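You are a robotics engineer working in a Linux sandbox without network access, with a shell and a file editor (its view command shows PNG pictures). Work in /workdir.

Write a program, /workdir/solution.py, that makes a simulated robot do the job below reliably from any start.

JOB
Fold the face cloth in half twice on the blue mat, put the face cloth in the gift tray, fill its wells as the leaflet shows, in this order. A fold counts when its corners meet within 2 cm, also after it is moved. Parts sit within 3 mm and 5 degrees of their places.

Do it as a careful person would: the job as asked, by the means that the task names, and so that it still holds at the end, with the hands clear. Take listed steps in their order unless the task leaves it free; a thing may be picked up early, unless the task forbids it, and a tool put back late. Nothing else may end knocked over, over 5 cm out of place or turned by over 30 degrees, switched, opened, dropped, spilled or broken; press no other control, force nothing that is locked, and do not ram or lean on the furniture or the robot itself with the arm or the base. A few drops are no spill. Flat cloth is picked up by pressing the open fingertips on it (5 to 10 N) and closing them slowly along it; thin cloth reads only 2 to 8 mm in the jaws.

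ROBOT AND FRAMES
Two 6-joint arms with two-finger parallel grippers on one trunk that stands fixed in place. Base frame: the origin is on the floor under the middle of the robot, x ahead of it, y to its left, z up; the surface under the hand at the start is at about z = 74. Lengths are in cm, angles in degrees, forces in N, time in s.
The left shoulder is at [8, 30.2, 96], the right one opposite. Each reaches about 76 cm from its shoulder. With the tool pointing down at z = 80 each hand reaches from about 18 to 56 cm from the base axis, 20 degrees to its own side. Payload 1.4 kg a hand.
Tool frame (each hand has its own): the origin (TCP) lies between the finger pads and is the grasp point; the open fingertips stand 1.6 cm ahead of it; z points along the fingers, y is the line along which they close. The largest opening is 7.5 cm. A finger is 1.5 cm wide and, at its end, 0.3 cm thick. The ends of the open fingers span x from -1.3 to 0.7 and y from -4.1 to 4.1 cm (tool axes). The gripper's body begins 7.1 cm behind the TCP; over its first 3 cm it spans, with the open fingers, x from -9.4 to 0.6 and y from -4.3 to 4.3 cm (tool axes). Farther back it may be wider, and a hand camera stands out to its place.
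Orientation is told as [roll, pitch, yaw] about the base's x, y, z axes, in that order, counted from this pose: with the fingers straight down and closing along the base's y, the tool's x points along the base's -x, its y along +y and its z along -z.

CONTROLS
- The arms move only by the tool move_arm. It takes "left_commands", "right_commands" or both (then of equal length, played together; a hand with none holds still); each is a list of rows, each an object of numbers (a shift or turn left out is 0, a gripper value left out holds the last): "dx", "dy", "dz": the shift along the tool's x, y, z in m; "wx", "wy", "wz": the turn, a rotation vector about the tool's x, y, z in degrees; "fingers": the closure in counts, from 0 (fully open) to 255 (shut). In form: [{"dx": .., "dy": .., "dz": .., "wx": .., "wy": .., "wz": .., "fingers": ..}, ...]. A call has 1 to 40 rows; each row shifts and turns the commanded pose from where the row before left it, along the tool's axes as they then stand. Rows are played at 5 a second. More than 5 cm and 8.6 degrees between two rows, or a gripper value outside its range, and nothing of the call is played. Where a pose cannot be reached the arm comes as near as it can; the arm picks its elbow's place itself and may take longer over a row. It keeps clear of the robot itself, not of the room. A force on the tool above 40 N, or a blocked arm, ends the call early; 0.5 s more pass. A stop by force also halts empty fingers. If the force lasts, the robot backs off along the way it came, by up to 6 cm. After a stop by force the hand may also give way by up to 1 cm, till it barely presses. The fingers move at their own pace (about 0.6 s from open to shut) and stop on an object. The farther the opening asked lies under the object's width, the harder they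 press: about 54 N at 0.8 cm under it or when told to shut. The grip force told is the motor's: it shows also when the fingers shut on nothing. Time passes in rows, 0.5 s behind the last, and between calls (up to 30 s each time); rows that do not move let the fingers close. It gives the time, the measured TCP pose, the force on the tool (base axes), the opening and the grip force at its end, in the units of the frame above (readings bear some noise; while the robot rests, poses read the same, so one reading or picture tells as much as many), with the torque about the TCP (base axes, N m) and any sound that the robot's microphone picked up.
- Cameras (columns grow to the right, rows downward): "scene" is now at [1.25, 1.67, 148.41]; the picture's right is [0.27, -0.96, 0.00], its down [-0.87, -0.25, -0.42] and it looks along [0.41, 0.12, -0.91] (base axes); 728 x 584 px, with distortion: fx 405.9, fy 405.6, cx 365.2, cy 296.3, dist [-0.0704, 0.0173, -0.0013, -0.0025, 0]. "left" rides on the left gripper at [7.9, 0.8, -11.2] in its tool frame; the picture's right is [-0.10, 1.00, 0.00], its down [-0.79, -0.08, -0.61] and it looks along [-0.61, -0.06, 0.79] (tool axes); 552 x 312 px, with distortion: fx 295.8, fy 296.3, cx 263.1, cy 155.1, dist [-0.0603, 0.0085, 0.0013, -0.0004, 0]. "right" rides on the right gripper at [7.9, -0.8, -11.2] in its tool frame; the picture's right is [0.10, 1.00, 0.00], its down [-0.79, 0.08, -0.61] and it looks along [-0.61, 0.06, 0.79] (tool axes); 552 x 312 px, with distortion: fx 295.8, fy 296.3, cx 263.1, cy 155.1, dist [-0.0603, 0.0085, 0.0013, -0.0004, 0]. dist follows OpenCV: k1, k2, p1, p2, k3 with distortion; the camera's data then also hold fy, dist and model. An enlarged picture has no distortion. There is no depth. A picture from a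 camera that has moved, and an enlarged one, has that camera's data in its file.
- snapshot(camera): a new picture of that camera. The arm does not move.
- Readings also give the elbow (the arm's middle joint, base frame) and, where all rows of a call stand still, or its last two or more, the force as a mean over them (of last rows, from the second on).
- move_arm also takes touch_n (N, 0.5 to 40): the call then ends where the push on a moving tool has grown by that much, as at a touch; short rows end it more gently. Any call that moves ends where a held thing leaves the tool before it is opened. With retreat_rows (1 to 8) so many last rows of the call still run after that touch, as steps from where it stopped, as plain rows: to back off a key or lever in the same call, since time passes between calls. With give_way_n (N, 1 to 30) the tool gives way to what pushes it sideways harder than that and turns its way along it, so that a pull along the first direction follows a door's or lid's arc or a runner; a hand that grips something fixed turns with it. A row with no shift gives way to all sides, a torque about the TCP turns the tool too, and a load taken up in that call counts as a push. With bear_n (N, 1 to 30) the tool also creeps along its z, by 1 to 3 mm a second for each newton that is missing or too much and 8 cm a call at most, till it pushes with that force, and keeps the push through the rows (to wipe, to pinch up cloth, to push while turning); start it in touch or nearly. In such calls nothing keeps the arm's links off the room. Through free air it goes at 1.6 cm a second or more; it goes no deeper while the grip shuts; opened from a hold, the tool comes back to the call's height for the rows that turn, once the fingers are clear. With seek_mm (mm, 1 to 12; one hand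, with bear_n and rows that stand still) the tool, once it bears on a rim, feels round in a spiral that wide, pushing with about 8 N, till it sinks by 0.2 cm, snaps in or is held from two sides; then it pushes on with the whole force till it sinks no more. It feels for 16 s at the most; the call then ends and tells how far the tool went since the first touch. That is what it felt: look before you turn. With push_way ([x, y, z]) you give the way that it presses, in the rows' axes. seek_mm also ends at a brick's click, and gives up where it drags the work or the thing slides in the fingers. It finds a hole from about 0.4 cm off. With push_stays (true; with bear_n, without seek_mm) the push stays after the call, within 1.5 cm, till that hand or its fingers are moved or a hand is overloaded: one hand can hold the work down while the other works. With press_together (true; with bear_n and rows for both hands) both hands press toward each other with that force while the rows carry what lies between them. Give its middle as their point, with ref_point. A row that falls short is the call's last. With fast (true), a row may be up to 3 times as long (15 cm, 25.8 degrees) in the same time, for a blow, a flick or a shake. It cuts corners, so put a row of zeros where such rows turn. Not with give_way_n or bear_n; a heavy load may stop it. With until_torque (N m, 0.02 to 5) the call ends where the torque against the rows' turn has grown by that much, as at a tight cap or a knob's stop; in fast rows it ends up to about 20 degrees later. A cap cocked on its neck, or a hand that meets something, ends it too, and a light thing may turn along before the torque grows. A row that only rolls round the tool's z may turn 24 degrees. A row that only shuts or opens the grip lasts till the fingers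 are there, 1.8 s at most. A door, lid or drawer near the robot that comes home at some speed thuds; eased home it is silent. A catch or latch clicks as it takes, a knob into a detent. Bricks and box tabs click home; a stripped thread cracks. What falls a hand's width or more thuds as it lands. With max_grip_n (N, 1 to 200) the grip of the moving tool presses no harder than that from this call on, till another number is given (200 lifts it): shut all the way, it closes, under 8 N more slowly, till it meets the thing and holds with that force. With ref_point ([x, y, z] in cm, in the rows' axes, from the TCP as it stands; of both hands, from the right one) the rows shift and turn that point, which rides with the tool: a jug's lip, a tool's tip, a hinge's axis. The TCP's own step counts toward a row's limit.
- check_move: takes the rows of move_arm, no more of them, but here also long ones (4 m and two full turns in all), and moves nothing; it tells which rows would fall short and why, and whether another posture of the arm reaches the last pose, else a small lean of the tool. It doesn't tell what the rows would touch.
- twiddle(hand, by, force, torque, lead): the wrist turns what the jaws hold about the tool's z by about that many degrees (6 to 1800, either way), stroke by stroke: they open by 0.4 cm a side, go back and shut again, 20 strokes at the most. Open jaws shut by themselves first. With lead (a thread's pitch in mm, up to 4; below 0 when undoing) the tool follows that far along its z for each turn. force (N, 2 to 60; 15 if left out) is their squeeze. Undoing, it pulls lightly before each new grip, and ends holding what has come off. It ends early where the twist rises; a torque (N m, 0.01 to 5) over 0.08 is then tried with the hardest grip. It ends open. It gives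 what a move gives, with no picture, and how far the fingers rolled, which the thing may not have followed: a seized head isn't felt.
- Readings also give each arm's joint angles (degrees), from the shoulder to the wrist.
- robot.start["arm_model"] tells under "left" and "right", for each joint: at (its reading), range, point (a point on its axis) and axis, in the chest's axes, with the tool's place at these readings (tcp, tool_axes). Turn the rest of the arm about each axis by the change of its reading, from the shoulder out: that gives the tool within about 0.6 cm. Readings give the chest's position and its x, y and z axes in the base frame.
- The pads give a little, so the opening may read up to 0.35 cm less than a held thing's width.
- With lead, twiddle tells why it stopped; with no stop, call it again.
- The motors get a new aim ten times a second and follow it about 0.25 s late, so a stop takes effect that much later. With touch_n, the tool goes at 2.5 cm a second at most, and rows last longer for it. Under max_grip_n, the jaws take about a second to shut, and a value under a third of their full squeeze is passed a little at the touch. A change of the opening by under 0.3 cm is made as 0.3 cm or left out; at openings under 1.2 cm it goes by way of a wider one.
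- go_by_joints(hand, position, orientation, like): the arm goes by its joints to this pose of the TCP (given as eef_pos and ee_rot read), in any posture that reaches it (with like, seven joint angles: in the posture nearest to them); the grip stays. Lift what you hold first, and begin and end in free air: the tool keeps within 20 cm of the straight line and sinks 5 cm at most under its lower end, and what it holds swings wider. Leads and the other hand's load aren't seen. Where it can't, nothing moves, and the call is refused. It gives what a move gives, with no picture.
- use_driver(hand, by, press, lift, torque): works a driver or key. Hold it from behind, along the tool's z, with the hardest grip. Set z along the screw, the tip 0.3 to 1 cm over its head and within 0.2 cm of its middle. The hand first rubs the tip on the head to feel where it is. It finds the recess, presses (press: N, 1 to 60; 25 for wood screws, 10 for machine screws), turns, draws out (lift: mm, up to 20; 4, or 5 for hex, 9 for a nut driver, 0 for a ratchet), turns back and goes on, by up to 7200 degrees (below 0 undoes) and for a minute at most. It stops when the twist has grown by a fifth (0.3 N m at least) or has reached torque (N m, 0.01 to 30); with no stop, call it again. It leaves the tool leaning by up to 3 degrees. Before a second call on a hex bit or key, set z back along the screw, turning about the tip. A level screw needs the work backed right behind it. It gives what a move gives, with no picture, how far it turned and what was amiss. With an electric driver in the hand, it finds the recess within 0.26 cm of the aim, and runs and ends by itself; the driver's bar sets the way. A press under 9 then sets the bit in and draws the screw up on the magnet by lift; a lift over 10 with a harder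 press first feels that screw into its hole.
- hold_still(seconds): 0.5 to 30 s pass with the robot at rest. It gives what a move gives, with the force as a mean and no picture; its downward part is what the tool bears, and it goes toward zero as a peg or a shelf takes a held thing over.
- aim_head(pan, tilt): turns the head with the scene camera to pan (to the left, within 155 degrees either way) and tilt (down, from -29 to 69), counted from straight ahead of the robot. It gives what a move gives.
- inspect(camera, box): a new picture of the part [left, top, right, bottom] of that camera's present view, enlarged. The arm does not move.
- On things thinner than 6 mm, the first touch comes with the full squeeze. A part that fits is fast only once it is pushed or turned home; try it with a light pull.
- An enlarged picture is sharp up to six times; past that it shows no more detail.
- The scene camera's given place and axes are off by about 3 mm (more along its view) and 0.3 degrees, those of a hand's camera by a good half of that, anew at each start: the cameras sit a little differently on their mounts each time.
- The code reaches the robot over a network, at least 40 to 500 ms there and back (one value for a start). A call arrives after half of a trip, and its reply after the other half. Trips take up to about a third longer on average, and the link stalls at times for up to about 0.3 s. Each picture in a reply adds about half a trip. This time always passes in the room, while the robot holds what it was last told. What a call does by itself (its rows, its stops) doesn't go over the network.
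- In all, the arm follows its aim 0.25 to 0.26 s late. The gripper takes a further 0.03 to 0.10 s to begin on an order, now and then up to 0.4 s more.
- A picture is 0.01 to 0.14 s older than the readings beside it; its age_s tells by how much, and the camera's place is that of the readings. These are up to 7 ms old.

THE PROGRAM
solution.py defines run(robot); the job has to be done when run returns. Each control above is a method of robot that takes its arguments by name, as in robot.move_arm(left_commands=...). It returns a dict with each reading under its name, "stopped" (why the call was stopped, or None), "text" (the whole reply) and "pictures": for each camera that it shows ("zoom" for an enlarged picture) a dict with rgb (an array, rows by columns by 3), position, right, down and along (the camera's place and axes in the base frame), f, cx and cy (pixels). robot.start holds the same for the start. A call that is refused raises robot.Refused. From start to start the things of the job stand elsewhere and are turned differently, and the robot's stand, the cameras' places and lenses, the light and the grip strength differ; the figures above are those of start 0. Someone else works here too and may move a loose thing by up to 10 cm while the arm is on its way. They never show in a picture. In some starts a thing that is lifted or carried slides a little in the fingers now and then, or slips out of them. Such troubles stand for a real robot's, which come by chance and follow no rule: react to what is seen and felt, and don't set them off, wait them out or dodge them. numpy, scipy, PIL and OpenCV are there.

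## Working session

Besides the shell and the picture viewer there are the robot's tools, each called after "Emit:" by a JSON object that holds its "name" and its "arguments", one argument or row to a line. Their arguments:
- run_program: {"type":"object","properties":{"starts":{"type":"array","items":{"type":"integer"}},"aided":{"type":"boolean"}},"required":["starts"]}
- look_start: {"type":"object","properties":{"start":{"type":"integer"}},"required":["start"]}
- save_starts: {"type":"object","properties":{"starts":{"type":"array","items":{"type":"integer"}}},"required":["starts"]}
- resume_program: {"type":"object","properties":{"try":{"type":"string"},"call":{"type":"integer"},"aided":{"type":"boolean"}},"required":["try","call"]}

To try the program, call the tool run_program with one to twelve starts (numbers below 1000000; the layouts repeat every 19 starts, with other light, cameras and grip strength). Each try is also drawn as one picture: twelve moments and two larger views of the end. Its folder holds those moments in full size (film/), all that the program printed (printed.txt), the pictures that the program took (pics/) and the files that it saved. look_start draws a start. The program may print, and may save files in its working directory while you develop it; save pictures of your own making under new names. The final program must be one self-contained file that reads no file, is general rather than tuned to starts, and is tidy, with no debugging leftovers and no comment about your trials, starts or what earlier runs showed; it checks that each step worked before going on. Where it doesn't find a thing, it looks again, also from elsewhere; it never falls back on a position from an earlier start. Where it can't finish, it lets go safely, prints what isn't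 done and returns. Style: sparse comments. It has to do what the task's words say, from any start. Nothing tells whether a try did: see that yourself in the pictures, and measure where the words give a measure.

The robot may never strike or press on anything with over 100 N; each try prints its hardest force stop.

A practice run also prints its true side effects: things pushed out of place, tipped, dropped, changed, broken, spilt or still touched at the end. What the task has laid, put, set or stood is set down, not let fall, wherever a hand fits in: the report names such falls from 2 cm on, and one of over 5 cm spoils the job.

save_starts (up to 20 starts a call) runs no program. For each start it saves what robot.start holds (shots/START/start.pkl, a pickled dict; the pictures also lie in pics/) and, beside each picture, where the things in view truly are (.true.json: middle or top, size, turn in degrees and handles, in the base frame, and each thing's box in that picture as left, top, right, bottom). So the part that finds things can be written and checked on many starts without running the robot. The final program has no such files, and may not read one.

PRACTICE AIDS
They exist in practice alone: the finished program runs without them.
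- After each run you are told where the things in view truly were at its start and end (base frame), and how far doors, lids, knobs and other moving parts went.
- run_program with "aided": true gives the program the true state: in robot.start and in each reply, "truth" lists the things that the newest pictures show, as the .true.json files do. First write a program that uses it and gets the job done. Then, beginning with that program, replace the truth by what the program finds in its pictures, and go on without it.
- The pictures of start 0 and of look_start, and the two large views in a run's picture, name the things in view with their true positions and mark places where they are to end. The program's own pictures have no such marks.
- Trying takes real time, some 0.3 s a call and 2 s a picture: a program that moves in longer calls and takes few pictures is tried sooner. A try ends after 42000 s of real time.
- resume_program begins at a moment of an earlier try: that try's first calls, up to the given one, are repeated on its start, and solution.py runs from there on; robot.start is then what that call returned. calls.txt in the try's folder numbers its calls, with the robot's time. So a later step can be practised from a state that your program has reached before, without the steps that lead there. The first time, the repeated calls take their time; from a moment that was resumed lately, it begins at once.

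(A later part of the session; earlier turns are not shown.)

Emit:
{"name": "run_program", "arguments": {
  "starts": [69,70,71,72,73,74,75,76,77,78,79,80],
  "aided": true
}}

```text
start 69: the program ran to its end; ended at 190 s after 115 calls; force stops 0; side effects: none; picture: runs/028_start69/film.png
truly, at the start (base frame, cm): face cloth middle [40.4, 30.4, 76.3], its own corners [[40.1, 38.1, 74.3], [35.7, 29.2, 74.3], [44.3, 16.9, 74.3], [46.4, 39.0, 74.5]], 31% lying open; blue mat top [62.2, 32.0, 74.0], turned 90.0 degrees; gift tray top [36.2, 0.3, 74.5], turned 95.0 degrees; gift tray middle [42.7, 0.8, 75.4], turned -85.0 degrees; bath oil bottle middle [53.3, 60.9, 78.7], turned 32.0 degrees; balm tin middle [53.8, 47.2, 75.4], turned -156.0 degrees; bath fizzer middle [31.9, 69.5, 76.1], turned -31.0 degrees; lilac soap middle [45.7, 70.8, 77.2], turned 24.0 degrees; nail brush middle [40.9, 48.1, 75.7], turned -12.0 degrees; goods board middle [47.0, 66.5, 74.4], turned -83.0 degrees
truly, at the end (base frame, cm): face cloth middle [35.1, 24.2, 75.2], its own corners [[24.9, 32.1, 74.3], [29.0, 16.3, 74.4], [29.7, 15.6, 74.9], [30.4, 14.2, 75.9]], 36% lying open; blue mat top [62.2, 32.0, 74.0], turned 90.0 degrees; gift tray top [36.2, 0.3, 74.5], turned 95.0 degrees; gift tray middle [42.7, 0.8, 75.4], turned -85.0 degrees; bath oil bottle middle [53.3, 60.9, 78.7], turned 32.0 degrees; balm tin middle [53.8, 47.2, 75.4], turned -156.0 degrees; bath fizzer middle [31.9, 69.5, 76.1], turned -31.0 degrees; lilac soap middle [45.7, 70.8, 77.2], turned 24.0 degrees; nail brush middle [40.9, 48.1, 75.7], turned -12.0 degrees; teal t-shirt middle [47.2, -69.0, 76.2], its own corners (two of the hem, then the upper outer ends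) [[42.1, -71.3, 74.3], [47.6, -68.4, 74.2], [50.4, -75.2, 74.1], [42.8, -57.5, 74.1]], the middle of its top edge [51.7, -65.5, 74.2], 22% lying open
Mishap('the folded cloth does not lie square')

start 70: the program ran to its end; ended at 323 s after 168 calls; force stops 0; side effects: none; picture: runs/028_start70/film.png
truly, at the start (base frame, cm): face cloth middle [38.1, 2.6, 76.1], its own corners [[40.6, 9.6, 74.6], [32.6, 3.9, 74.3], [35.4, -9.6, 77.2], [47.4, 8.6, 74.4]], 33% lying open; blue mat top [52.2, 12.0, 74.0], turned 90.0 degrees; gift tray top [28.7, -19.6, 74.5], turned 88.0 degrees; gift tray middle [35.2, -19.8, 75.4], turned -92.0 degrees; bath oil bottle middle [29.7, 30.3, 75.6], turned -3.0 degrees; balm tin middle [32.9, 27.0, 75.4], turned -143.0 degrees; bath fizzer middle [44.7, 52.5, 76.5], turned 172.0 degrees; nail brush middle [42.6, 45.2, 76.6], turned 162.0 degrees; goods board middle [33.0, 45.3, 74.4], turned -94.0 degrees
truly, at the end (base frame, cm): face cloth middle [39.8, 1.7, 75.3], its own corners [[35.4, -5.4, 76.3], [34.0, -5.1, 74.3], [34.2, -5.5, 74.7], [34.9, -6.7, 75.3]], 26% lying open; blue mat top [52.2, 12.0, 74.0], turned 90.0 degrees; gift tray top [28.7, -19.6, 74.5], turned 88.0 degrees; gift tray middle [35.2, -19.8, 75.4], turned -92.0 degrees; bath oil bottle middle [29.7, 30.3, 75.6], turned -3.0 degrees; balm tin middle [32.9, 27.0, 75.4], turned -143.0 degrees; bath fizzer middle [44.7, 52.5, 76.5], turned 172.0 degrees; lilac soap middle [15.5, 55.6, 75.2], turned -86.0 degrees; nail brush middle [42.6, 45.2, 76.6], turned 162.0 degrees; goods board middle [33.0, 45.3, 74.4], turned -94.0 degrees

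start 71: the program ran to its end; ended at 252 s after 138 calls; force stops 0; side effects: none; picture: runs/028_start71/film.png
truly, at the start (base frame, cm): face cloth middle [40.7, 14.9, 76.1], its own corners [[43.8, 22.1, 74.5], [35.3, 16.6, 74.3], [37.4, 1.2, 74.3], [50.2, 19.7, 74.4]], 34% lying open; blue mat top [52.2, 17.0, 74.0], turned 90.0 degrees; gift tray top [29.1, -18.8, 74.5], turned 90.0 degrees; gift tray middle [35.6, -18.7, 75.4], turned -90.0 degrees; bath oil bottle middle [36.1, 50.5, 78.7], turned -37.0 degrees; balm tin middle [38.3, 34.9, 75.9], turned 85.0 degrees; bath fizzer middle [31.2, 57.5, 76.5], turned -31.0 degrees; lilac soap middle [43.5, 58.6, 75.2], turned -30.0 degrees; nail brush middle [25.9, 37.6, 76.3], turned 70.0 degrees; goods board middle [34.7, 47.5, 74.4], turned -106.0 degrees
truly, at the end (base frame, cm): face cloth middle [31.1, 7.3, 75.2], its own corners [[24.7, 1.1, 76.0], [25.0, 0.9, 74.3], [25.2, 0.2, 74.8], [24.8, -0.3, 75.3]], 26% lying open; blue mat top [52.2, 17.0, 74.0], turned 90.0 degrees; gift tray top [29.1, -18.8, 74.5], turned 90.0 degrees; gift tray middle [35.6, -18.7, 75.4], turned -90.0 degrees; bath oil bottle middle [36.1, 50.5, 78.7], turned -37.0 degrees; balm tin middle [38.3, 34.9, 75.9], turned 85.0 degrees; bath fizzer middle [31.2, 57.5, 76.5], turned -31.0 degrees; lilac soap middle [43.5, 58.6, 75.2], turned -30.0 degrees; nail brush middle [25.9, 37.6, 76.3], turned 70.0 degrees

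start 72: the program ran to its end; ended at 636 s after 269 calls; force stops 0; side effects: none; picture: runs/028_start72/film.png
truly, at the start (base frame, cm): face cloth middle [32.1, 27.2, 76.2], its own corners [[36.8, 32.5, 74.6], [27.0, 29.7, 74.3], [26.6, 14.2, 74.3], [42.4, 30.4, 74.4]], 33% lying open; blue mat top [52.2, 27.0, 74.0], turned 90.0 degrees; gift tray top [30.3, -6.2, 74.5], turned 88.0 degrees; gift tray middle [36.8, -6.4, 75.4], turned -92.0 degrees; bath oil bottle middle [43.2, 43.4, 77.8], turned 32.0 degrees; balm tin middle [24.0, 53.2, 76.3], turned -88.0 degrees; bath fizzer middle [26.1, 66.4, 76.5], turned 53.0 degrees; lilac soap middle [45.5, 62.4, 77.2], turned 78.0 degrees; nail brush middle [38.9, 51.6, 76.6], turned -37.0 degrees; goods board middle [32.9, 58.5, 74.4], turned -88.0 degrees
truly, at the end (base frame, cm): face cloth middle [33.3, 24.5, 75.6], its own corners [[37.3, 32.8, 74.3], [26.3, 28.6, 74.7], [24.7, 10.6, 74.3], [43.1, 28.5, 74.5]], 36% lying open; blue mat top [52.2, 27.0, 74.0], turned 90.0 degrees; gift tray top [30.3, -6.2, 74.5], turned 88.0 degrees; gift tray middle [36.8, -6.4, 75.4], turned -92.0 degrees; bath oil bottle middle [43.2, 43.4, 77.8], turned 32.0 degrees; balm tin middle [24.0, 53.2, 76.3], turned -88.0 degrees; bath fizzer middle [26.1, 66.4, 76.5], turned 53.0 degrees; lilac soap middle [45.5, 62.4, 77.2], turned 78.0 degrees; nail brush middle [38.9, 51.6, 76.6], turned -37.0 degrees; teal t-shirt middle [37.2, -74.0, 76.2], its own corners (two of the hem, then the upper outer ends) [[32.2, -76.3, 74.3], [37.6, -73.4, 74.2], [40.5, -80.2, 74.1], [32.8, -62.5, 74.1]], the middle of its top edge [41.7, -70.5, 74.2], 22% lying open; goods board middle [32.9, 58.5, 74.4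], turned -88.0 degrees
Mishap('the folded cloth does not lie square')

start 73: the program ran to its end; ended at 266 s after 143 calls; force stops 0; side effects: none; picture: runs/028_start73/film.png
truly, at the start (base frame, cm): face cloth middle [34.6, 18.7, 76.3], its own corners [[35.7, 26.1, 74.6], [29.8, 18.2, 74.3], [36.5, 4.6, 74.3], [41.9, 26.3, 74.4]], 31% lying open; blue mat top [52.2, 17.0, 74.0], turned 90.0 degrees; gift tray top [26.8, -15.3, 74.5], turned 94.0 degrees; gift tray middle [33.3, -14.8, 75.4], turned -86.0 degrees; bath oil bottle middle [36.0, 32.5, 77.8], turned -102.0 degrees; balm tin middle [28.3, 32.9, 75.4], turned -1.0 degrees; bath fizzer middle [18.6, 51.9, 76.5], turned 138.0 degrees; lilac soap middle [26.0, 55.2, 77.2], turned 159.0 degrees; nail brush middle [43.2, 37.1, 76.3], turned -54.0 degrees; goods board middle [31.5, 48.8, 74.4], turned -90.0 degrees
truly, at the end (base frame, cm): face cloth middle [33.9, 5.4, 75.3], its own corners [[28.9, -1.3, 75.8], [29.7, -2.7, 74.3], [30.0, -2.7, 74.9], [28.9, -2.8, 75.4]], 26% lying open; blue mat top [52.2, 17.0, 74.0], turned 90.0 degrees; gift tray top [26.8, -15.3, 74.5], turned 94.0 degrees; gift tray middle [33.3, -14.8, 75.4], turned -86.0 degrees; bath oil bottle middle [36.0, 32.5, 77.8], turned -102.0 degrees; balm tin middle [28.3, 32.9, 75.4], turned -1.0 degrees; bath fizzer middle [18.6, 51.9, 76.5], turned 138.0 degrees; lilac soap middle [26.0, 55.2, 77.2], turned 159.0 degrees; nail brush middle [43.2, 37.1, 76.3], turned -54.0 degrees; goods board middle [31.5, 48.8, 74.4], turned -90.0 degrees

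start 74: the program ran to its end; ended at 290 s after 140 calls; force stops 0; side effects: none; picture: runs/028_start74/film.png
truly, at the start (base frame, cm): face cloth middle [36.9, 30.5, 76.2], its own corners [[37.7, 38.4, 74.3], [31.8, 30.2, 74.3], [37.8, 16.3, 74.3], [45.7, 37.4, 74.4]], 33% lying open; blue mat top [52.2, 27.0, 74.0], turned 90.0 degrees; gift tray top [26.8, -3.8, 74.5], turned 77.0 degrees; gift tray middle [33.2, -5.3, 75.4], turned -103.0 degrees; bath oil bottle middle [28.2, 43.5, 77.8], turned -30.0 degrees; balm tin middle [37.8, 44.8, 75.4], turned -28.0 degrees; bath fizzer middle [25.2, 70.7, 76.1], turned -118.0 degrees; lilac soap middle [35.9, 64.0, 77.2], turned -123.0 degrees; nail brush middle [33.9, 54.8, 76.6], turned 46.0 degrees; goods board middle [33.0, 60.0, 74.4], turned -90.0 degrees
truly, at the end (base frame, cm): face cloth middle [34.8, 15.6, 75.3], its own corners [[28.1, 9.3, 75.4], [28.0, 10.6, 74.3], [29.2, 10.0, 74.7], [27.7, 8.1, 74.5]], 27% lying open; blue mat top [52.2, 27.0, 74.0], turned 90.0 degrees; gift tray top [26.8, -3.8, 74.5], turned 77.0 degrees; gift tray middle [33.2, -5.3, 75.4], turned -103.0 degrees; bath oil bottle middle [28.2, 43.5, 77.8], turned -30.0 degrees; balm tin middle [37.8, 44.8, 75.4], turned -28.0 degrees; bath fizzer middle [25.2, 70.7, 76.1], turned -118.0 degrees; lilac soap middle [35.9, 64.0, 77.2], turned -123.0 degrees; nail brush middle [33.9, 54.8, 76.6], turned 46.0 degrees; teal t-shirt middle [37.2, -74.0, 76.2], its own corners (two of the hem, then the upper outer ends) [[32.2, -76.3, 74.3], [37.6, -73.4, 74.2], [40.5, -80.2, 74.1], [32.8, -62.5, 74.1]], the middle of its top edge [41.7, -70.5, 74.2], 22% lying open; goods board middle [33.0,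 60.0, 74.4], turned -90.0 degrees

start 75: the program ran to its end; ended at 314 s after 142 calls; force stops 0; side effects: none; picture: runs/028_start75/film.png
truly, at the start (base frame, cm): face cloth middle [42.5, 12.3, 76.4], its own corners [[42.9, 20.1, 74.4], [38.2, 11.6, 74.3], [45.6, -1.2, 74.3], [49.3, 20.3, 74.4]], 31% lying open; blue mat top [52.2, 17.0, 74.0], turned 90.0 degrees; gift tray top [29.3, -10.7, 74.5], turned 77.0 degrees; gift tray middle [35.6, -12.1, 75.4], turned -103.0 degrees; bath oil bottle middle [40.2, 32.9, 77.8], turned -117.0 degrees; balm tin middle [43.2, 39.1, 75.9], turned 92.0 degrees; bath fizzer middle [18.3, 55.4, 76.1], turned 65.0 degrees; lilac soap middle [47.5, 58.2, 77.0], turned -136.0 degrees; nail brush middle [36.6, 49.2, 76.6], turned 7.0 degrees; goods board middle [33.0, 50.0, 74.4], turned -90.0 degrees
truly, at the end (base frame, cm): face cloth middle [38.1, 8.2, 75.3], its own corners [[30.6, 4.3, 76.4], [30.9, 3.4, 74.3], [30.1, 3.7, 74.7], [30.0, 2.9, 75.4]], 26% lying open; blue mat top [52.2, 17.0, 74.0], turned 90.0 degrees; gift tray top [29.3, -10.7, 74.5], turned 77.0 degrees; gift tray middle [35.6, -12.1, 75.4], turned -103.0 degrees; bath oil bottle middle [40.2, 32.9, 77.8], turned -117.0 degrees; balm tin middle [43.2, 39.1, 75.9], turned 92.0 degrees; bath fizzer middle [18.3, 55.4, 76.1], turned 65.0 degrees; lilac soap middle [47.5, 58.2, 77.0], turned -136.0 degrees; nail brush middle [36.6, 49.2, 76.6], turned 7.0 degrees; goods board middle [33.0, 50.0, 74.4], turned -90.0 degrees

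start 76: the program ran to its end; ended at 257 s after 141 calls; force stops 0; side effects: none; picture: runs/028_start76/film.png
truly, at the start (base frame, cm): face cloth middle [45.6, 27.1, 76.1], its own corners [[46.8, 34.6, 74.4], [40.1, 27.3, 74.3], [44.8, 13.0, 74.3], [54.4, 34.2, 74.4]], 34% lying open; blue mat top [57.2, 22.0, 74.0], turned 90.0 degrees; gift tray top [37.0, -9.6, 74.5], turned 95.0 degrees; gift tray middle [43.5, -9.1, 75.4], turned -85.0 degrees; bath oil bottle middle [40.7, 49.9, 78.7], turned -36.0 degrees; balm tin middle [43.0, 42.6, 75.4], turned 86.0 degrees; bath fizzer middle [44.4, 63.6, 76.5], turned 33.0 degrees; lilac soap middle [51.5, 64.0, 77.2], turned -8.0 degrees; nail brush middle [48.8, 44.2, 76.2], turned -83.0 degrees; goods board middle [40.8, 57.4, 74.4], turned -93.0 degrees
truly, at the end (base frame, cm): face cloth middle [31.2, 14.9, 75.5], its own corners [[24.4, 9.2, 76.8], [27.4, 9.8, 74.3], [24.2, 9.5, 75.0], [24.0, 7.9, 76.1]], 26% lying open; blue mat top [57.2, 22.0, 74.0], turned 90.0 degrees; gift tray top [37.0, -9.6, 74.5], turned 95.0 degrees; gift tray middle [43.5, -9.1, 75.4], turned -85.0 degrees; bath oil bottle middle [40.7, 49.9, 78.7], turned -36.0 degrees; balm tin middle [43.0, 42.6, 75.4], turned 86.0 degrees; bath fizzer middle [44.4, 63.6, 76.5], turned 33.0 degrees; lilac soap middle [51.5, 64.0, 77.2], turned -8.0 degrees; nail brush middle [48.8, 44.2, 76.2], turned -83.0 degrees; teal t-shirt middle [42.2, -79.0, 76.2], its own corners (two of the hem, then the upper outer ends) [[37.2, -81.3, 74.3], [42.6, -78.4, 74.2], [45.5, -85.2, 74.1], [37.8, -67.5, 74.1]], the middle of its top edge [46.8, -75.5, 74.2], 22% lying open

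start 77: the program ran to its end; ended at 305 s after 143 calls; force stops 0; side effects: none; picture: runs/028_start77/film.png
truly, at the start (base frame, cm): face cloth middle [34.3, 17.5, 76.2], its own corners [[35.4, 25.1, 74.8], [28.9, 17.5, 74.3], [34.0, 3.3, 74.3], [42.2, 24.9, 74.4]], 33% lying open; blue mat top [52.2, 22.0, 74.0], turned 90.0 degrees; gift tray top [28.3, -13.9, 74.5], turned 93.0 degrees; gift tray middle [34.8, -13.6, 75.4], turned -87.0 degrees; bath oil bottle middle [30.9, 39.8, 77.8], turned 45.0 degrees; balm tin middle [29.3, 50.2, 76.3], turned 160.0 degrees; bath fizzer middle [21.6, 63.4, 76.5], turned 139.0 degrees; lilac soap middle [44.6, 64.3, 77.2], turned 126.0 degrees; nail brush middle [42.6, 43.8, 76.4], turned 56.0 degrees; goods board middle [33.0, 55.0, 74.4], turned -90.0 degrees
truly, at the end (base frame, cm): face cloth middle [34.0, 8.6, 75.3], its own corners [[26.8, 3.9, 76.0], [26.6, 4.2, 74.3], [26.5, 3.5, 74.7], [26.9, 2.2, 75.5]], 26% lying open; blue mat top [52.2, 22.0, 74.0], turned 90.0 degrees; gift tray top [28.3, -13.9, 74.5], turned 93.0 degrees; gift tray middle [34.8, -13.6, 75.4], turned -87.0 degrees; bath oil bottle middle [30.9, 39.8, 77.8], turned 45.0 degrees; balm tin middle [29.3, 50.2, 76.3], turned 160.0 degrees; bath fizzer middle [21.6, 63.4, 76.5], turned 139.0 degrees; lilac soap middle [44.6, 64.3, 77.2], turned 126.0 degrees; nail brush middle [42.6, 43.8, 76.4], turned 56.0 degrees; goods board middle [33.0, 55.0, 74.4], turned -90.0 degrees; teal t-shirt middle [37.2, -79.0, 76.2], its own corners (two of the hem, then the upper outer ends) [[32.1, -81.3, 74.3], [37.6, -78.4, 74.2], [40.4, -85.2, 74.1], [32.8, -67.5, 74.1]], the middle of its top edge [41.7, -75.5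, 74.2], 22% lying open

start 78: the program ran to its end; ended at 325 s after 173 calls; force stops 0; side effects: none; picture: runs/028_start78/film.png
truly, at the start (base frame, cm): face cloth middle [37.6, 26.1, 76.2], its own corners [[39.1, 33.0, 74.3], [32.2, 25.8, 74.3], [38.3, 12.5, 74.8], [45.4, 33.9, 74.4]], 33% lying open; blue mat top [52.2, 32.0, 74.0], turned 90.0 degrees; gift tray top [26.8, 0.9, 74.5], turned 96.0 degrees; gift tray middle [33.3, 1.6, 75.4], turned -84.0 degrees; bath oil bottle middle [38.3, 64.3, 78.7], turned 126.0 degrees; balm tin middle [34.3, 51.0, 75.4], turned 40.0 degrees; bath fizzer middle [30.9, 69.9, 76.5], turned 87.0 degrees; lilac soap middle [42.8, 74.5, 77.2], turned -133.0 degrees; nail brush middle [28.9, 59.2, 76.6], turned 22.0 degrees; goods board middle [33.5, 64.6, 74.4], turned -85.0 degrees
truly, at the end (base frame, cm): face cloth middle [33.7, 22.0, 75.3], its own corners [[26.9, 16.2, 76.1], [27.8, 15.7, 74.3], [28.1, 15.0, 74.7], [27.0, 14.9, 74.9]], 27% lying open; blue mat top [52.2, 32.0, 74.0], turned 90.0 degrees; gift tray top [26.8, 0.9, 74.5], turned 96.0 degrees; gift tray middle [33.3, 1.6, 75.4], turned -84.0 degrees; bath oil bottle middle [38.3, 64.3, 78.7], turned 126.0 degrees; balm tin middle [34.3, 51.0, 75.4], turned 40.0 degrees; bath fizzer middle [30.9, 69.9, 76.5], turned 87.0 degrees; lilac soap middle [42.8, 74.5, 77.2], turned -133.0 degrees; nail brush middle [28.9, 59.2, 76.6], turned 22.0 degrees; teal t-shirt middle [37.2, -69.0, 76.2], its own corners (two of the hem, then the upper outer ends) [[32.1, -71.3, 74.3], [37.6, -68.4, 74.2], [40.4, -75.2, 74.1], [32.8, -57.5, 74.1]], the middle of its top edge [41.7, -65.5, 74.2], 22% lying open; goods board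 middle [33.5, 64.6, 74.4], turned -85.0 degrees

start 79: the program ran to its end; ended at 254 s after 139 calls; force stops 0; side effects: none; picture: runs/028_start79/film.png
truly, at the start (base frame, cm): face cloth middle [38.0, 17.7, 76.2], its own corners [[41.5, 24.7, 74.3], [33.3, 19.3, 74.3], [34.2, 3.9, 74.3], [48.1, 21.7, 74.5]], 33% lying open; blue mat top [52.2, 17.0, 74.0], turned 90.0 degrees; gift tray top [31.8, -14.4, 74.5], turned 75.0 degrees; gift tray middle [38.1, -16.0, 75.4], turned -105.0 degrees; bath oil bottle middle [28.8, 32.2, 77.8], turned -138.0 degrees; balm tin middle [24.7, 39.6, 76.0], turned 166.0 degrees; bath fizzer middle [33.1, 61.0, 76.1], turned 176.0 degrees; lilac soap middle [45.6, 55.7, 77.2], turned -45.0 degrees; nail brush middle [37.7, 32.6, 75.7], turned -44.0 degrees; goods board middle [33.0, 50.0, 74.4], turned -90.0 degrees
truly, at the end (base frame, cm): face cloth middle [38.6, 5.4, 75.2], its own corners [[32.4, -0.3, 76.4], [31.8, 0.2, 74.3], [32.0, -1.3, 74.6], [32.0, -1.6, 75.4]], 26% lying open; blue mat top [52.2, 17.0, 74.0], turned 90.0 degrees; gift tray top [31.8, -14.4, 74.5], turned 75.0 degrees; gift tray middle [38.1, -16.0, 75.4], turned -105.0 degrees; bath oil bottle middle [28.8, 32.2, 77.8], turned -138.0 degrees; balm tin middle [24.7, 39.6, 76.0], turned 166.0 degrees; bath fizzer middle [33.1, 61.0, 76.1], turned 176.0 degrees; lilac soap middle [45.6, 55.7, 77.2], turned -45.0 degrees; nail brush middle [37.7, 32.6, 75.7], turned -44.0 degrees; goods board middle [33.0, 50.0, 74.4], turned -90.0 degrees

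start 80: the program ran to its end; ended at 202 s after 113 calls; force stops 0; side effects: none; picture: runs/028_start80/film.png
truly, at the start (base frame, cm): face cloth middle [38.9, 7.5, 76.0], its own corners [[41.4, 14.5, 74.3], [33.5, 8.8, 74.3], [36.0, -6.7, 74.3], [49.2, 13.2, 74.4]], 35% lying open; blue mat top [52.2, 12.0, 74.0], turned 90.0 degrees; gift tray top [28.5, -19.0, 74.5], turned 98.0 degrees; gift tray middle [35.0, -18.1, 75.4], turned -82.0 degrees; bath oil bottle middle [27.9, 30.5, 77.8], turned 175.0 degrees; balm tin middle [36.3, 29.6, 75.4], turned -171.0 degrees; bath fizzer middle [40.6, 51.4, 76.5], turned -91.0 degrees; lilac soap middle [27.6, 53.6, 77.2], turned -163.0 degrees; nail brush middle [34.5, 36.7, 76.6], turned 157.0 degrees; goods board middle [35.8, 45.2, 74.4], turned -90.0 degrees
truly, at the end (base frame, cm): face cloth middle [32.6, 9.8, 74.8], its own corners [[23.5, 22.8, 74.3], [31.7, -3.5, 74.3], [30.5, -4.9, 76.9], [23.5, 21.4, 75.1]], 49% lying open; blue mat top [52.2, 12.0, 74.0], turned 90.0 degrees; gift tray top [28.5, -19.0, 74.5], turned 98.0 degrees; gift tray middle [35.0, -18.1, 75.4], turned -82.0 degrees; bath oil bottle middle [27.9, 30.5, 77.8], turned 175.0 degrees; balm tin middle [36.3, 29.6, 75.4], turned -171.0 degrees; bath fizzer middle [40.6, 51.4, 76.5], turned -91.0 degrees; lilac soap middle [27.6, 53.6, 77.2], turned -163.0 degrees; nail brush middle [34.5, 36.7, 76.6], turned 157.0 degrees
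Mishap('the folded cloth does not lie square')
```

```bash
cd /workdir; for n in $(seq 69 80); do mkdir -p data/r028_$n; cp runs/028_start$n/log.txt data/r028_$n/; done; python3 tools/f3.py $(for n in $(seq 69 80); do echo 028_start$n; done) | grep -v 'end tin'
```

```text
028_start69 1
  fold_once       0.0  0.0 0.4 ||  1.4  1.0 2.0 |-0.8-26.0 1.8 |-0.0-27.0 0.3  max 28.1
  fold_twice     -0.0 -0.2 0.4 ||  0.7  0.7 0.9 | 1.5  2.0 1.9 |-4.7-15.6 0.3  max 18.7
    mishap the folded cloth does not lie square
    mishap the folded cloth does not lie square
028_start70 1
  fold_once       0.0  0.0 0.4 ||  0.6  1.1 1.5 |-1.5-26.4 1.4 | 0.0-27.7 0.3  max 28.7
  fold_twice     -0.1 -0.4 0.4 ||  0.3  0.9 0.8 | 1.0  1.7 1.5 | 2.3  0.5 2.6  max 2.4
    transfer 1 7.0 left -1 0 1.8
  after 1 7.0     1.3  0.2 0.3 ||  0.6  0.8 0.8 | 1.3  1.8 1.4 | 2.1  0.5 2.4  max 2.2
    transfer 1 4.2 left -1 0 1.7749007019549907
  after 1 4.2     2.2  0.5 0.3 ||  0.2  0.4 0.7 | 1.0  1.5 1.3 | 1.4  0.2 2.3  max 1.8
028_start71 1
  fold_once       0.0  0.0 0.4 ||  1.1  0.9 1.9 |-0.6-26.4 1.6 |-0.0-27.4 0.3  max 28.3
  fold_twice      0.1  0.1 0.4 ||  0.7  1.0 0.9 | 0.8  1.3 1.6 | 1.2 -0.2 3.0  max 1.6
    transfer 0 4.2 left -1 0 1.6890909739579194
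  after 0 4.2     0.6  0.3 0.3 ||  0.1  0.8 0.8 | 0.2  1.2 1.5 | 0.4 -0.1 2.6  max 1.3
    transfer 0 7.0 left -1 0 1.8
  after 0 7.0     0.9  0.5 0.3 ||  0.2  0.7 0.8 |-0.2  1.2 1.3 |-0.3 -0.2 2.0  max 1.4
028_start72 no fold
028_start73 1
  fold_once       0.0  0.0 0.3 ||  0.2  0.6 2.1 |-0.8-27.0 1.8 |-0.0-27.5 0.3  max 28.2
  fold_twice      0.0  0.0 0.3 || -0.3  0.7 1.0 |-0.6  0.8 2.2 | 0.1 -0.7 3.0  max 1.7
    transfer 0 7.0 left -1 0 1.8
  after 0 7.0     0.6  0.6 0.3 ||  0.7  0.4 0.9 |-0.6  0.4 1.7 |-0.3 -0.8 2.0  max 1.6
    transfer 1 7.0 left -1 0 1.8
  after 1 7.0     1.0  1.3 0.3 ||  0.3  0.0 0.9 |-0.8 -0.0 1.4 |-0.6 -1.5 1.8  max 1.8
028_start74 1
  fold_once       0.0  0.0 0.4 ||  0.6  1.0 2.0 |-0.8-26.3 1.6 |-0.0-27.5 0.3  max 28.5
  fold_twice     -0.1 -0.4 0.3 ||  0.2  0.8 0.7 |-0.1  3.2 0.9 | 0.4  2.5 1.7  max 3.2
    transfer 1 7.0 left -1 0 1.8
  after 1 7.0     0.4  0.1 0.3 ||  0.4  0.5 0.6 |-0.2  2.7 0.6 |-0.1  1.8 1.4  max 2.7
    transfer 0 7.0 left -1 0 1.8
  after 0 7.0     0.2  0.4 0.3 ||  1.2  0.5 0.7 |-0.1  2.5 0.5 | 0.2  1.3 1.4  max 2.5
028_start75 1
  fold_once       0.0  0.0 0.3 || -0.1  0.6 1.9 |-1.1-26.7 1.7 |-0.0-27.5 0.3  max 28.1
  fold_twice     -0.0 -0.2 0.3 || -0.4  0.5 0.9 | 0.3  1.6 1.7 | 1.3 -0.2 3.2  max 2.1
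    transfer 0 4.2 left -1 0 1.7749007019549907
  after 0 4.2     1.8  0.2 0.3 || -1.0  0.0 0.3 |-1.1  1.2 1.8 |-0.6 -0.2 3.5  max 1.7
    transfer 1 4.2 left -1 0 1.8
  after 1 4.2     1.2  0.2 0.3 || -0.8 -0.1 0.7 |-0.8  0.7 1.4 |-0.5 -0.8 2.4  max 1.5
028_start76 1
  fold_once       0.0  0.0 0.4 ||  0.8  1.3 1.9 |-1.1-26.4 1.7 | 0.0-27.6 0.3  max 28.8
  fold_twice     -0.2 -0.6 0.4 ||  0.4  1.2 0.9 | 0.6  2.9 1.7 | 1.5  1.5 2.9  max 2.9
    transfer 0 7.0 left -1 0 1.8
  after 0 7.0    -0.6 -0.6 0.3 ||  0.0  0.5 0.8 | 0.0  2.2 1.5 | 0.6  0.9 2.3  max 2.2
    transfer 1 7.0 left -1 0 1.8
  after 1 7.0     3.0 -0.6 0.3 || -3.2  0.5 1.0 |-3.3  2.1 2.1 |-3.0  0.8 2.8  max 3.9
028_start77 1
  fold_once       0.0  0.0 0.4 ||  0.0  0.8 1.4 |-0.9-26.8 1.4 | 0.0-27.5 0.3  max 28.3
  fold_twice      0.0  0.0 0.3 || -0.2  0.6 0.8 | 0.6  1.6 2.1 | 1.2 -0.3 3.2  max 2.0
    transfer 1 7.0 left -1 0 1.8
  after 1 7.0    -0.7 -1.1 0.3 ||  0.0  0.5 0.7 | 0.6  1.8 1.5 | 0.4  0.1 2.3  max 1.9
    transfer 0 7.0 left -1 0 1.8
  after 0 7.0    -0.9 -1.8 0.3 || -0.1  0.7 0.7 | 0.3  2.0 1.5 | 0.2  0.3 2.0  max 2.0
028_start78 1
  fold_once       0.0  0.0 0.4 ||  0.7  1.1 1.8 |-0.9-26.4 1.5 | 0.0-27.5 0.3  max 28.6
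  fold_twice      0.0  0.0 0.3 ||  0.4  1.0 0.8 |-0.4  1.5 1.4 | 0.4  0.1 2.8  max 1.5
    transfer 0 4.2 left -1 0 1.8
  after 0 4.2    -0.0  0.4 0.3 ||  0.5  0.9 0.7 |-0.6  0.9 1.3 |-0.3 -0.2 2.4  max 1.3
    transfer 1 4.2 left -1 0 1.8
  after 1 4.2     0.2  0.4 0.3 ||  0.2  0.7 0.7 |-0.9  0.7 0.9 |-0.8 -0.6 2.1  max 1.7
028_start79 1
  fold_once       0.0  0.0 0.3 ||  0.3  1.3 1.6 |-1.3-26.3 1.5 | 0.0-27.3 0.3  max 28.6
  fold_twice      0.0  0.0 0.4 ||  0.1  1.2 0.7 | 1.1  2.1 1.3 | 2.1  0.9 2.6  max 2.4
    transfer 1 4.2 left -1 0 1.6816135173633908
  after 1 4.2     0.7 -0.0 0.3 || -0.3  1.1 0.7 | 0.1  1.7 1.6 | 1.0  0.8 2.4  max 1.7
    transfer 0 4.2 left -1 0 1.7749007019549907
  after 0 4.2     0.8  0.1 0.3 ||  0.2  1.5 0.6 | 0.2  1.8 1.4 | 0.6  0.5 2.4  max 1.8
028_start80 1
  fold_once       0.0  0.0 0.3 || -1.6  1.0 2.9 |-0.4-26.2 1.1 | 0.0-27.5 0.3  max 28.6
    mishap the folded cloth does not lie square
    mishap the folded cloth does not lie square
    mishap the folded cloth does not lie square
    mishap the folded cloth does not lie square
    mishap the folded cloth does not lie square
    mishap the folded cloth does not lie square
```

```bash
cd /workdir
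python3 tools/f2.py $(for n in 69 70 71 73 74 75 76 77 78 79; do echo 028_start$n; done) | grep -v '^  7r\|^  [23][0-9]r\|^  1[0-7]r  \|== fold_' | cut -c1-125
```

```text
028_start69 1
  quad (  0.6   1.0) ( 14.0   0.5) ( 13.3 -27.0) ( -0.4 -26.1)
  1r         0.0   0.0 0.4 |  1.4   1.0 2.0 | -0.8 -26.0 1.8 | -0.0 -27.0 0.3 l(-31.8 -44.9 25.1) F1 o4.41
  1r         0.0   0.0 0.4 |  1.4   1.0 2.0 | -0.8 -26.0 1.8 | -0.0 -27.0 0.3 l(  3.2 -25.4 3.5) F1 o4.41
  1r         0.0   0.0 0.4 |  1.4   1.0 2.0 | -0.8 -26.0 1.8 | -0.0 -27.0 0.3 l(  2.9 -25.1 3.2) F2 o4.41
  10r max_  -0.0  -0.2 0.4 |  1.1   0.5 1.8 |  0.1 -24.3 3.3 |  0.8 -24.6 2.3 l(  2.8 -23.4 1.8) F12 o0.43
  1r        -0.0  -0.2 0.4 |  1.1   0.5 1.8 |  0.1 -23.9 4.0 |  0.6 -24.3 3.2 l(  2.9 -23.0 2.8) F-2 o0.39
  19r       -0.0  -0.2 0.4 |  1.1   0.5 1.8 |  1.5  -2.4 7.2 | -4.7 -15.8 0.3 l(  4.6  -2.1 5.9) F1 o0.35
  1r        -0.0  -0.2 0.4 |  1.0   0.5 1.8 |  1.3  -3.0 6.8 | -4.7 -15.8 0.3 l(  4.4  -2.7 5.5) F2 o0.35
  1r        -0.0  -0.2 0.4 |  1.0   0.5 1.8 |  1.1  -3.1 6.6 | -4.7 -15.8 0.3 l(  4.1  -2.8 5.3) F1 o0.35
  1r        -0.0  -0.2 0.4 |  1.0   0.5 1.7 |  1.0  -2.7 5.6 | -4.7 -15.8 0.3 l(  4.0  -2.4 4.2) F0 o0.35
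  1r        -0.0  -0.2 0.4 |  0.9   0.5 1.6 |  0.9   0.5 4.4 | -4.7 -15.8 0.3 l(  4.1  -2.5 4.3) F1 o4.25
028_start70 1
  quad (  0.3   0.6) ( 13.8  -0.5) ( 12.6 -28.2) ( -1.4 -27.7)
  1r         0.0   0.0 0.4 |  0.6   1.1 1.5 | -1.5 -26.4 1.4 |  0.0 -27.7 0.3 l(-36.9 -64.6 24.5) F2 o4.37
  1r         0.0   0.0 0.4 |  0.6   1.1 1.5 | -1.5 -26.4 1.4 |  0.0 -27.7 0.3 l(  1.8 -26.5 2.9) F1 o4.37
  1r         0.0   0.0 0.4 |  0.6   1.1 1.5 | -1.5 -26.4 1.4 |  0.0 -27.7 0.3 l(  2.0 -26.6 2.9) F-1 o4.37
  1r         0.0   0.0 0.4 |  0.6   1.1 1.5 | -1.5 -26.4 1.4 |  0.0 -27.7 0.3 l(  2.1 -26.7 3.1) F-2 o4.37
  10r max_  -0.1  -0.4 0.4 |  0.2   0.5 1.4 | -0.8 -24.3 3.5 |  0.5 -25.4 0.8 l(  2.3 -24.7 1.6) F11 o0.84
  1r        -0.1  -0.4 0.4 |  0.2   0.5 1.4 | -0.9 -24.4 4.6 |  0.6 -25.3 1.7 l(  2.2 -24.7 2.8) F-2 o0.70
  1r        -0.1  -0.4 0.4 |  0.1   0.5 1.2 |  0.6  -1.2 6.0 |  1.9  -4.3 4.4 l(  3.6  -3.2 5.4) F-1 o0.68
  1r        -0.1  -0.4 0.4 |  0.1   0.5 1.1 |  0.7  -0.9 5.3 |  2.0  -4.0 3.7 l(  3.6  -2.9 4.7) F1 o0.68
  1r        -0.1  -0.4 0.4 |  0.1   0.5 1.0 |  0.7   0.6 3.7 |  1.1  -3.8 3.6 l(  3.4  -3.0 4.5) F-1 o4.28
028_start71 1
  quad ( -0.1   0.4) ( 13.2  -0.2) ( 12.8 -27.9) ( -1.0 -27.6)
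  1r         0.0   0.0 0.4 |  1.1   0.9 1.9 | -0.6 -26.4 1.6 | -0.0 -27.4 0.3 l(-27.0 -60.0 24.9) F-2 o4.39
  18r        0.0   0.0 0.4 |  1.1   0.9 1.9 | -0.6 -26.4 1.6 | -0.0 -27.4 0.3 l(  2.7 -26.5 6.1) F1 o4.39
  1r         0.0   0.0 0.4 |  1.1   0.9 1.9 | -0.6 -26.4 1.6 | -0.0 -27.4 0.3 l(  2.7 -26.4 3.3) F1 o4.39
  1r         0.0   0.0 0.4 |  1.1   0.9 1.9 | -0.6 -26.4 1.6 | -0.0 -27.4 0.3 l(  2.9 -26.5 3.0) F-0 o4.39
  1r         0.0   0.0 0.4 |  1.1   0.9 1.9 | -0.6 -26.4 1.6 | -0.0 -27.4 0.3 l(  3.0 -26.4 3.0) F1 o4.39
  1r         0.0   0.0 0.4 |  1.1   0.9 1.9 | -0.6 -26.4 1.6 | -0.0 -27.4 0.3 l(  2.9 -26.4 3.1) F-1 o4.39
  10r max_   0.1   0.1 0.4 |  1.2   1.0 1.8 | -0.9 -23.4 3.7 | -0.8 -24.8 0.9 l(  2.1 -24.3 1.7) F12 o0.78
  1r         0.1   0.1 0.4 |  1.2   1.0 1.9 | -0.5 -23.2 4.5 | -0.4 -24.6 1.5 l(  2.5 -24.3 2.7) F-2 o0.68
  1r         0.1   0.1 0.4 |  1.0   1.1 1.7 |  1.2  -0.9 6.1 |  1.2  -3.9 4.1 l(  4.1  -3.3 5.4) F-2 o0.66
  1r         0.1   0.1 0.4 |  1.0   1.1 1.7 |  1.3  -0.7 5.4 |  1.2  -3.7 3.5 l(  4.0  -3.0 4.6) F0 o0.66
  1r         0.1   0.1 0.4 |  1.0   1.1 1.7 |  1.1   0.4 4.3 |  1.4  -1.7 4.7 l(  4.0  -2.9 4.7) F0 o4.27
028_start73 1
  quad (  0.2   0.5) ( 13.4   0.5) ( 13.5 -27.2) ( -0.4 -27.2)
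  1r         0.0   0.0 0.3 |  0.2   0.6 2.1 | -0.8 -27.0 1.8 | -0.0 -27.5 0.3 l(-20.5 -67.1 25.1) F-1 o4.43
  19r        0.0   0.0 0.3 |  0.2   0.6 2.1 | -0.8 -27.0 1.8 | -0.0 -27.5 0.3 l(  3.0 -26.2 5.8) F2 o4.43
  1r         0.0   0.0 0.3 |  0.2   0.6 2.1 | -0.8 -27.0 1.8 | -0.0 -27.5 0.3 l(  2.9 -26.3 3.1) F2 o4.43
  1r         0.0   0.0 0.3 |  0.2   0.6 2.1 | -0.8 -27.0 1.8 | -0.0 -27.5 0.3 l(  3.2 -26.1 3.1) F1 o4.43
  1r         0.0   0.0 0.3 |  0.2   0.6 2.1 | -0.8 -27.0 1.8 | -0.0 -27.5 0.3 l(  3.2 -25.9 3.1) F-0 o4.43
  10r max_   0.0   0.0 0.3 |  0.2   0.6 2.1 |  0.1 -25.5 2.8 |  0.7 -25.5 1.5 l(  3.0 -23.8 2.0) F12 o0.90
  1r         0.0   0.0 0.3 |  0.2   0.5 2.1 |  0.2 -25.2 3.4 |  0.8 -24.9 1.8 l(  3.2 -23.6 3.1) F-2 o0.73
  1r         0.0   0.0 0.3 |  0.1   0.6 2.0 |  0.4  -3.6 6.0 |  1.2  -4.8 4.2 l(  3.9  -2.9 5.5) F-0 o0.71
  1r         0.0   0.0 0.3 |  0.1   0.6 2.0 |  0.3  -3.7 6.1 |  1.0  -5.0 4.3 l(  3.7  -3.0 5.5) F1 o0.71
  1r         0.0   0.0 0.3 |  0.0   0.6 2.0 |  0.1  -3.5 5.2 |  0.9  -4.8 3.4 l(  3.6  -2.8 4.6) F1 o0.71
  1r         0.0   0.0 0.3 | -0.1   0.6 1.9 | -0.3  -0.5 4.5 |  0.4  -2.2 4.6 l(  3.5  -2.9 4.5) F-0 o4.30
028_start74 1
  quad (  0.6   0.6) ( 13.7   0.1) ( 13.5 -27.4) ( -0.0 -26.8)
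  1r         0.0   0.0 0.4 |  0.6   1.0 2.0 | -0.8 -26.3 1.6 | -0.0 -27.5 0.3 l(-32.8 -48.8 25.0) F1 o4.37
  1r         0.0   0.0 0.4 |  0.6   1.0 2.0 | -0.8 -26.3 1.6 | -0.0 -27.5 0.3 l(  3.4 -25.8 3.2) F2 o4.37
  1r         0.0   0.0 0.4 |  0.6   1.0 2.0 | -0.8 -26.3 1.6 | -0.0 -27.5 0.3 l(  3.2 -25.8 3.1) F1 o4.37
  10r max_  -0.1  -0.4 0.4 |  0.4   0.4 2.0 |  0.1 -26.1 1.9 |  0.9 -26.6 0.5 l(  3.1 -24.1 2.3) F13 o0.69
  1r        -0.1  -0.4 0.4 |  0.4   0.4 2.0 |  0.2 -25.8 2.6 |  1.1 -26.1 0.9 l(  3.2 -23.8 3.3) F-2 o0.67
  1r        -0.1  -0.4 0.4 |  0.2   0.4 1.7 |  0.5  -4.9 5.5 |  1.2  -5.9 3.9 l(  4.1  -2.8 5.4) F1 o0.66
  1r        -0.1  -0.4 0.4 |  0.2   0.4 1.7 |  0.3  -5.2 5.4 |  1.0  -6.3 3.9 l(  3.9  -3.2 5.3) F-2 o0.64
  1r        -0.1  -0.3 0.4 |  0.1   0.4 1.6 |  0.2  -4.7 5.0 |  0.9  -6.0 3.5 l(  3.9  -2.9 4.6) F3 o0.64
  1r        -0.1  -0.3 0.4 |  0.1   0.4 1.6 | -0.1   0.7 5.5 |  0.6  -4.2 4.5 l(  4.0  -3.0 4.5) F0 o4.34
028_start75 1
  quad (  0.4   0.2) ( 14.0   0.0) ( 13.1 -28.0) ( -0.9 -27.3)
  1r         0.0   0.0 0.3 | -0.1   0.6 1.9 | -1.1 -26.7 1.7 | -0.0 -27.5 0.3 l(-43.6 -49.1 25.2) F-2 o4.45
  1r         0.0   0.0 0.3 | -0.1   0.6 1.9 | -1.1 -26.7 1.7 | -0.0 -27.5 0.3 l(  2.8 -26.3 3.3) F1 o4.45
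  1r         0.0   0.0 0.3 | -0.1   0.6 1.9 | -1.1 -26.7 1.7 | -0.0 -27.5 0.3 l(  2.7 -26.3 3.1) F0 o4.45
  1r         0.0   0.0 0.3 | -0.1   0.6 1.9 | -1.1 -26.7 1.7 | -0.0 -27.5 0.3 l(  2.8 -26.2 3.0) F1 o4.45
  1r         0.0   0.0 0.3 | -0.1   0.6 1.9 | -1.1 -26.7 1.7 | -0.0 -27.5 0.3 l(  3.1 -26.3 3.2) F1 o4.45
  10r max_  -0.0  -0.2 0.4 | -0.1   0.2 1.8 | -0.2 -24.8 4.1 |  1.1 -26.0 0.8 l(  3.0 -24.4 1.6) F11 o0.78
  1r        -0.0  -0.2 0.4 | -0.1   0.2 1.8 |  0.2 -23.4 5.2 |  1.0 -25.6 1.4 l(  3.1 -24.2 2.5) F-0 o0.66
  19r       -0.0  -0.2 0.4 | -0.1   0.3 1.8 |  1.3  -1.1 6.8 |  1.8  -4.4 4.5 l(  4.2  -3.0 5.3) F0 o0.66
  1r        -0.0  -0.2 0.4 | -0.1   0.3 1.8 |  1.1  -1.5 6.9 |  1.6  -4.7 4.6 l(  4.1  -3.4 5.3) F-1 o0.66
  1r        -0.0  -0.2 0.4 | -0.1   0.2 1.8 |  1.3  -1.1 6.0 |  1.7  -4.7 3.8 l(  4.2  -3.2 4.4) F-0 o0.66
  1r        -0.0  -0.2 0.4 | -0.2   0.3 1.7 |  0.7   0.2 4.8 |  1.5  -2.4 5.1 l(  4.2  -3.2 4.4) F0 o4.25
028_start76 1
  quad (  0.8   0.9) ( 13.9  -0.2) ( 13.3 -27.6) ( -0.7 -27.3)
  1r         0.0   0.0 0.4 |  0.8   1.3 1.9 | -1.1 -26.4 1.7 |  0.0 -27.6 0.3 l(-28.5 -51.1 25.3) F-1 o4.37
  1r         0.0   0.0 0.4 |  0.8   1.3 1.9 | -1.1 -26.4 1.7 |  0.0 -27.6 0.3 l(  3.2 -26.0 3.1) F1 o4.37
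  1r         0.0   0.0 0.4 |  0.8   1.3 1.9 | -1.1 -26.4 1.7 |  0.0 -27.6 0.3 l(  3.1 -26.2 3.1) F1 o4.37
  10r max_  -0.2  -0.6 0.4 |  0.5   0.6 1.9 | -0.2 -25.6 3.0 |  0.1 -25.4 0.9 l(  3.0 -24.8 1.7) F12 o1.06
  1r        -0.2  -0.6 0.4 |  0.5   0.6 1.9 | -0.2 -24.9 4.0 |  0.4 -24.9 1.8 l(  3.0 -24.3 2.8) F-2 o0.99
  1r        -0.2  -0.6 0.4 |  0.2   0.6 1.4 |  0.4   0.7 4.9 |  1.4  -1.3 5.0 l(  4.0  -2.7 4.5) F1 o4.29
028_start77 1
  quad (  0.1   0.2) ( 13.5   0.2) ( 13.4 -27.7) ( -0.6 -27.4)
  1r         0.0   0.0 0.4 |  0.0   0.8 1.4 | -0.9 -26.8 1.4 |  0.0 -27.5 0.3 l(-28.1 -59.7 25.1) F0 o4.45
  19r        0.0   0.0 0.4 |  0.0   0.8 1.4 | -0.9 -26.8 1.4 |  0.0 -27.5 0.3 l(  3.3 -26.4 5.6) F0 o4.45
  1r         0.0   0.0 0.4 |  0.0   0.8 1.4 | -0.9 -26.8 1.4 |  0.0 -27.5 0.3 l(  3.3 -26.5 2.7) F2 o4.45
  1r         0.0   0.0 0.4 |  0.0   0.8 1.4 | -0.9 -26.8 1.4 |  0.0 -27.5 0.3 l(  3.0 -26.4 3.1) F-1 o4.45
  1r         0.0   0.0 0.4 |  0.0   0.8 1.4 | -0.9 -26.8 1.4 |  0.0 -27.5 0.3 l(  3.0 -26.3 3.2) F-2 o4.45
  10r max_   0.0  -0.1 0.4 | -0.1   0.6 1.4 |  0.2 -25.6 2.8 |  0.3 -25.2 1.1 l(  2.9 -24.4 1.8) F11 o1.02
  1r         0.0  -0.1 0.4 | -0.1   0.6 1.4 |  0.1 -25.0 3.8 |  0.3 -24.7 2.0 l(  2.9 -24.1 2.9) F-2 o0.93
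  19r        0.0   0.0 0.3 | -0.1   0.6 1.4 |  1.2  -3.8 6.4 |  1.5  -4.1 4.9 l(  4.0  -3.1 5.6) F0 o0.93
  1r         0.0   0.0 0.3 | -0.1   0.6 1.4 |  1.1  -4.0 6.3 |  1.4  -4.2 4.8 l(  3.9  -3.3 5.4) F1 o0.93
  1r         0.0  -0.1 0.3 | -0.1   0.6 1.4 |  1.2  -3.7 5.3 |  1.5  -4.0 3.8 l(  3.9  -3.0 4.5) F2 o0.93
  1r         0.0  -0.1 0.3 | -0.2   0.6 1.2 |  0.8   0.0 4.9 |  1.4  -1.8 4.7 l(  3.9  -2.9 4.5) F1 o4.32
028_start78 1
  quad (  0.8   0.8) ( 13.9   0.2) ( 13.5 -27.5) ( -0.4 -27.0)
  1r         0.0   0.0 0.4 |  0.7   1.1 1.8 | -0.9 -26.4 1.5 |  0.0 -27.5 0.3 l(-22.5 -49.5 25.0) F-1 o4.37
  1r         0.0   0.0 0.4 |  0.7   1.1 1.8 | -0.9 -26.4 1.5 |  0.0 -27.5 0.3 l(  3.6 -25.9 3.2) F2 o4.37
  1r         0.0   0.0 0.4 |  0.7   1.1 1.8 | -0.9 -26.4 1.5 |  0.0 -27.5 0.3 l(  3.5 -26.0 3.0) F-2 o4.37
  1r         0.0   0.0 0.4 |  0.7   1.1 1.8 | -0.9 -26.4 1.5 |  0.0 -27.5 0.3 l(  3.7 -26.0 3.1) F-1 o4.37
  10r max_   0.0   0.0 0.4 |  0.7   1.0 1.8 | -0.8 -24.9 4.1 |  0.0 -26.0 1.5 l(  3.0 -24.1 1.8) F10 o0.75
  1r         0.0  -0.1 0.4 |  0.7   0.9 1.7 | -0.6 -24.8 4.7 |  0.3 -26.0 2.0 l(  3.2 -24.1 2.6) F-1 o0.65
  1r         0.0   0.0 0.4 |  0.6   1.0 1.5 |  0.7  -1.0 6.6 |  1.5  -4.9 5.1 l(  4.7  -2.9 5.2) F-2 o0.60
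  1r         0.0   0.0 0.4 |  0.6   1.0 1.5 |  0.5  -1.4 6.9 |  1.3  -5.0 5.4 l(  4.5  -3.1 5.4) F-1 o0.60
  1r         0.0   0.0 0.4 |  0.5   1.0 1.4 |  0.4  -1.1 6.3 |  1.3  -4.8 4.8 l(  4.4  -2.7 4.6) F1 o0.60
  1r         0.0   0.0 0.4 |  0.5   1.0 1.4 | -0.2   0.7 4.0 |  0.6  -1.2 4.6 l(  4.4  -2.7 4.6) F-0 o4.32
028_start79 1
  quad (  0.1   0.9) ( 13.4   0.5) ( 12.8 -27.2) ( -1.2 -27.2)
  1r         0.0   0.0 0.3 |  0.3   1.3 1.6 | -1.3 -26.3 1.5 |  0.0 -27.3 0.3 l(-32.6 -61.5 24.8) F0 o4.37
  18r        0.0   0.0 0.3 |  0.3   1.3 1.6 | -1.3 -26.3 1.5 |  0.0 -27.3 0.3 l(  2.0 -26.0 5.8) F0 o4.37
  1r         0.0   0.0 0.3 |  0.3   1.3 1.6 | -1.3 -26.3 1.5 |  0.0 -27.3 0.3 l(  2.0 -26.0 3.2) F2 o4.37
  1r         0.0   0.0 0.3 |  0.3   1.3 1.6 | -1.3 -26.3 1.5 |  0.0 -27.3 0.3 l(  2.0 -25.9 3.0) F1 o4.37
  1r         0.0   0.0 0.3 |  0.3   1.3 1.6 | -1.3 -26.3 1.5 |  0.0 -27.3 0.3 l(  2.2 -25.9 3.0) F-1 o4.37
  10r max_   0.0   0.0 0.4 |  0.3   1.2 1.5 | -0.5 -24.0 3.5 |  0.5 -24.8 0.9 l(  2.3 -24.1 1.4) F11 o0.78
  1r         0.0   0.0 0.4 |  0.3   1.2 1.5 | -0.6 -23.8 4.7 |  0.6 -24.3 2.0 l(  2.3 -24.0 2.7) F-3 o0.65
  1r         0.0   0.0 0.4 |  0.2   1.2 1.3 |  0.9  -1.4 6.5 |  1.8  -3.4 4.4 l(  3.3  -2.8 5.3) F-2 o0.53
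  1r         0.0   0.0 0.4 |  0.1   1.2 1.1 |  0.8  -1.1 5.8 |  1.8  -3.2 3.7 l(  3.3  -2.5 4.5) F1 o0.53
  1r         0.0   0.0 0.4 |  0.1   1.2 1.0 |  0.6   0.8 4.3 |  1.0  -3.8 3.6 l(  3.3  -2.5 4.5) F-0 o4.34
```

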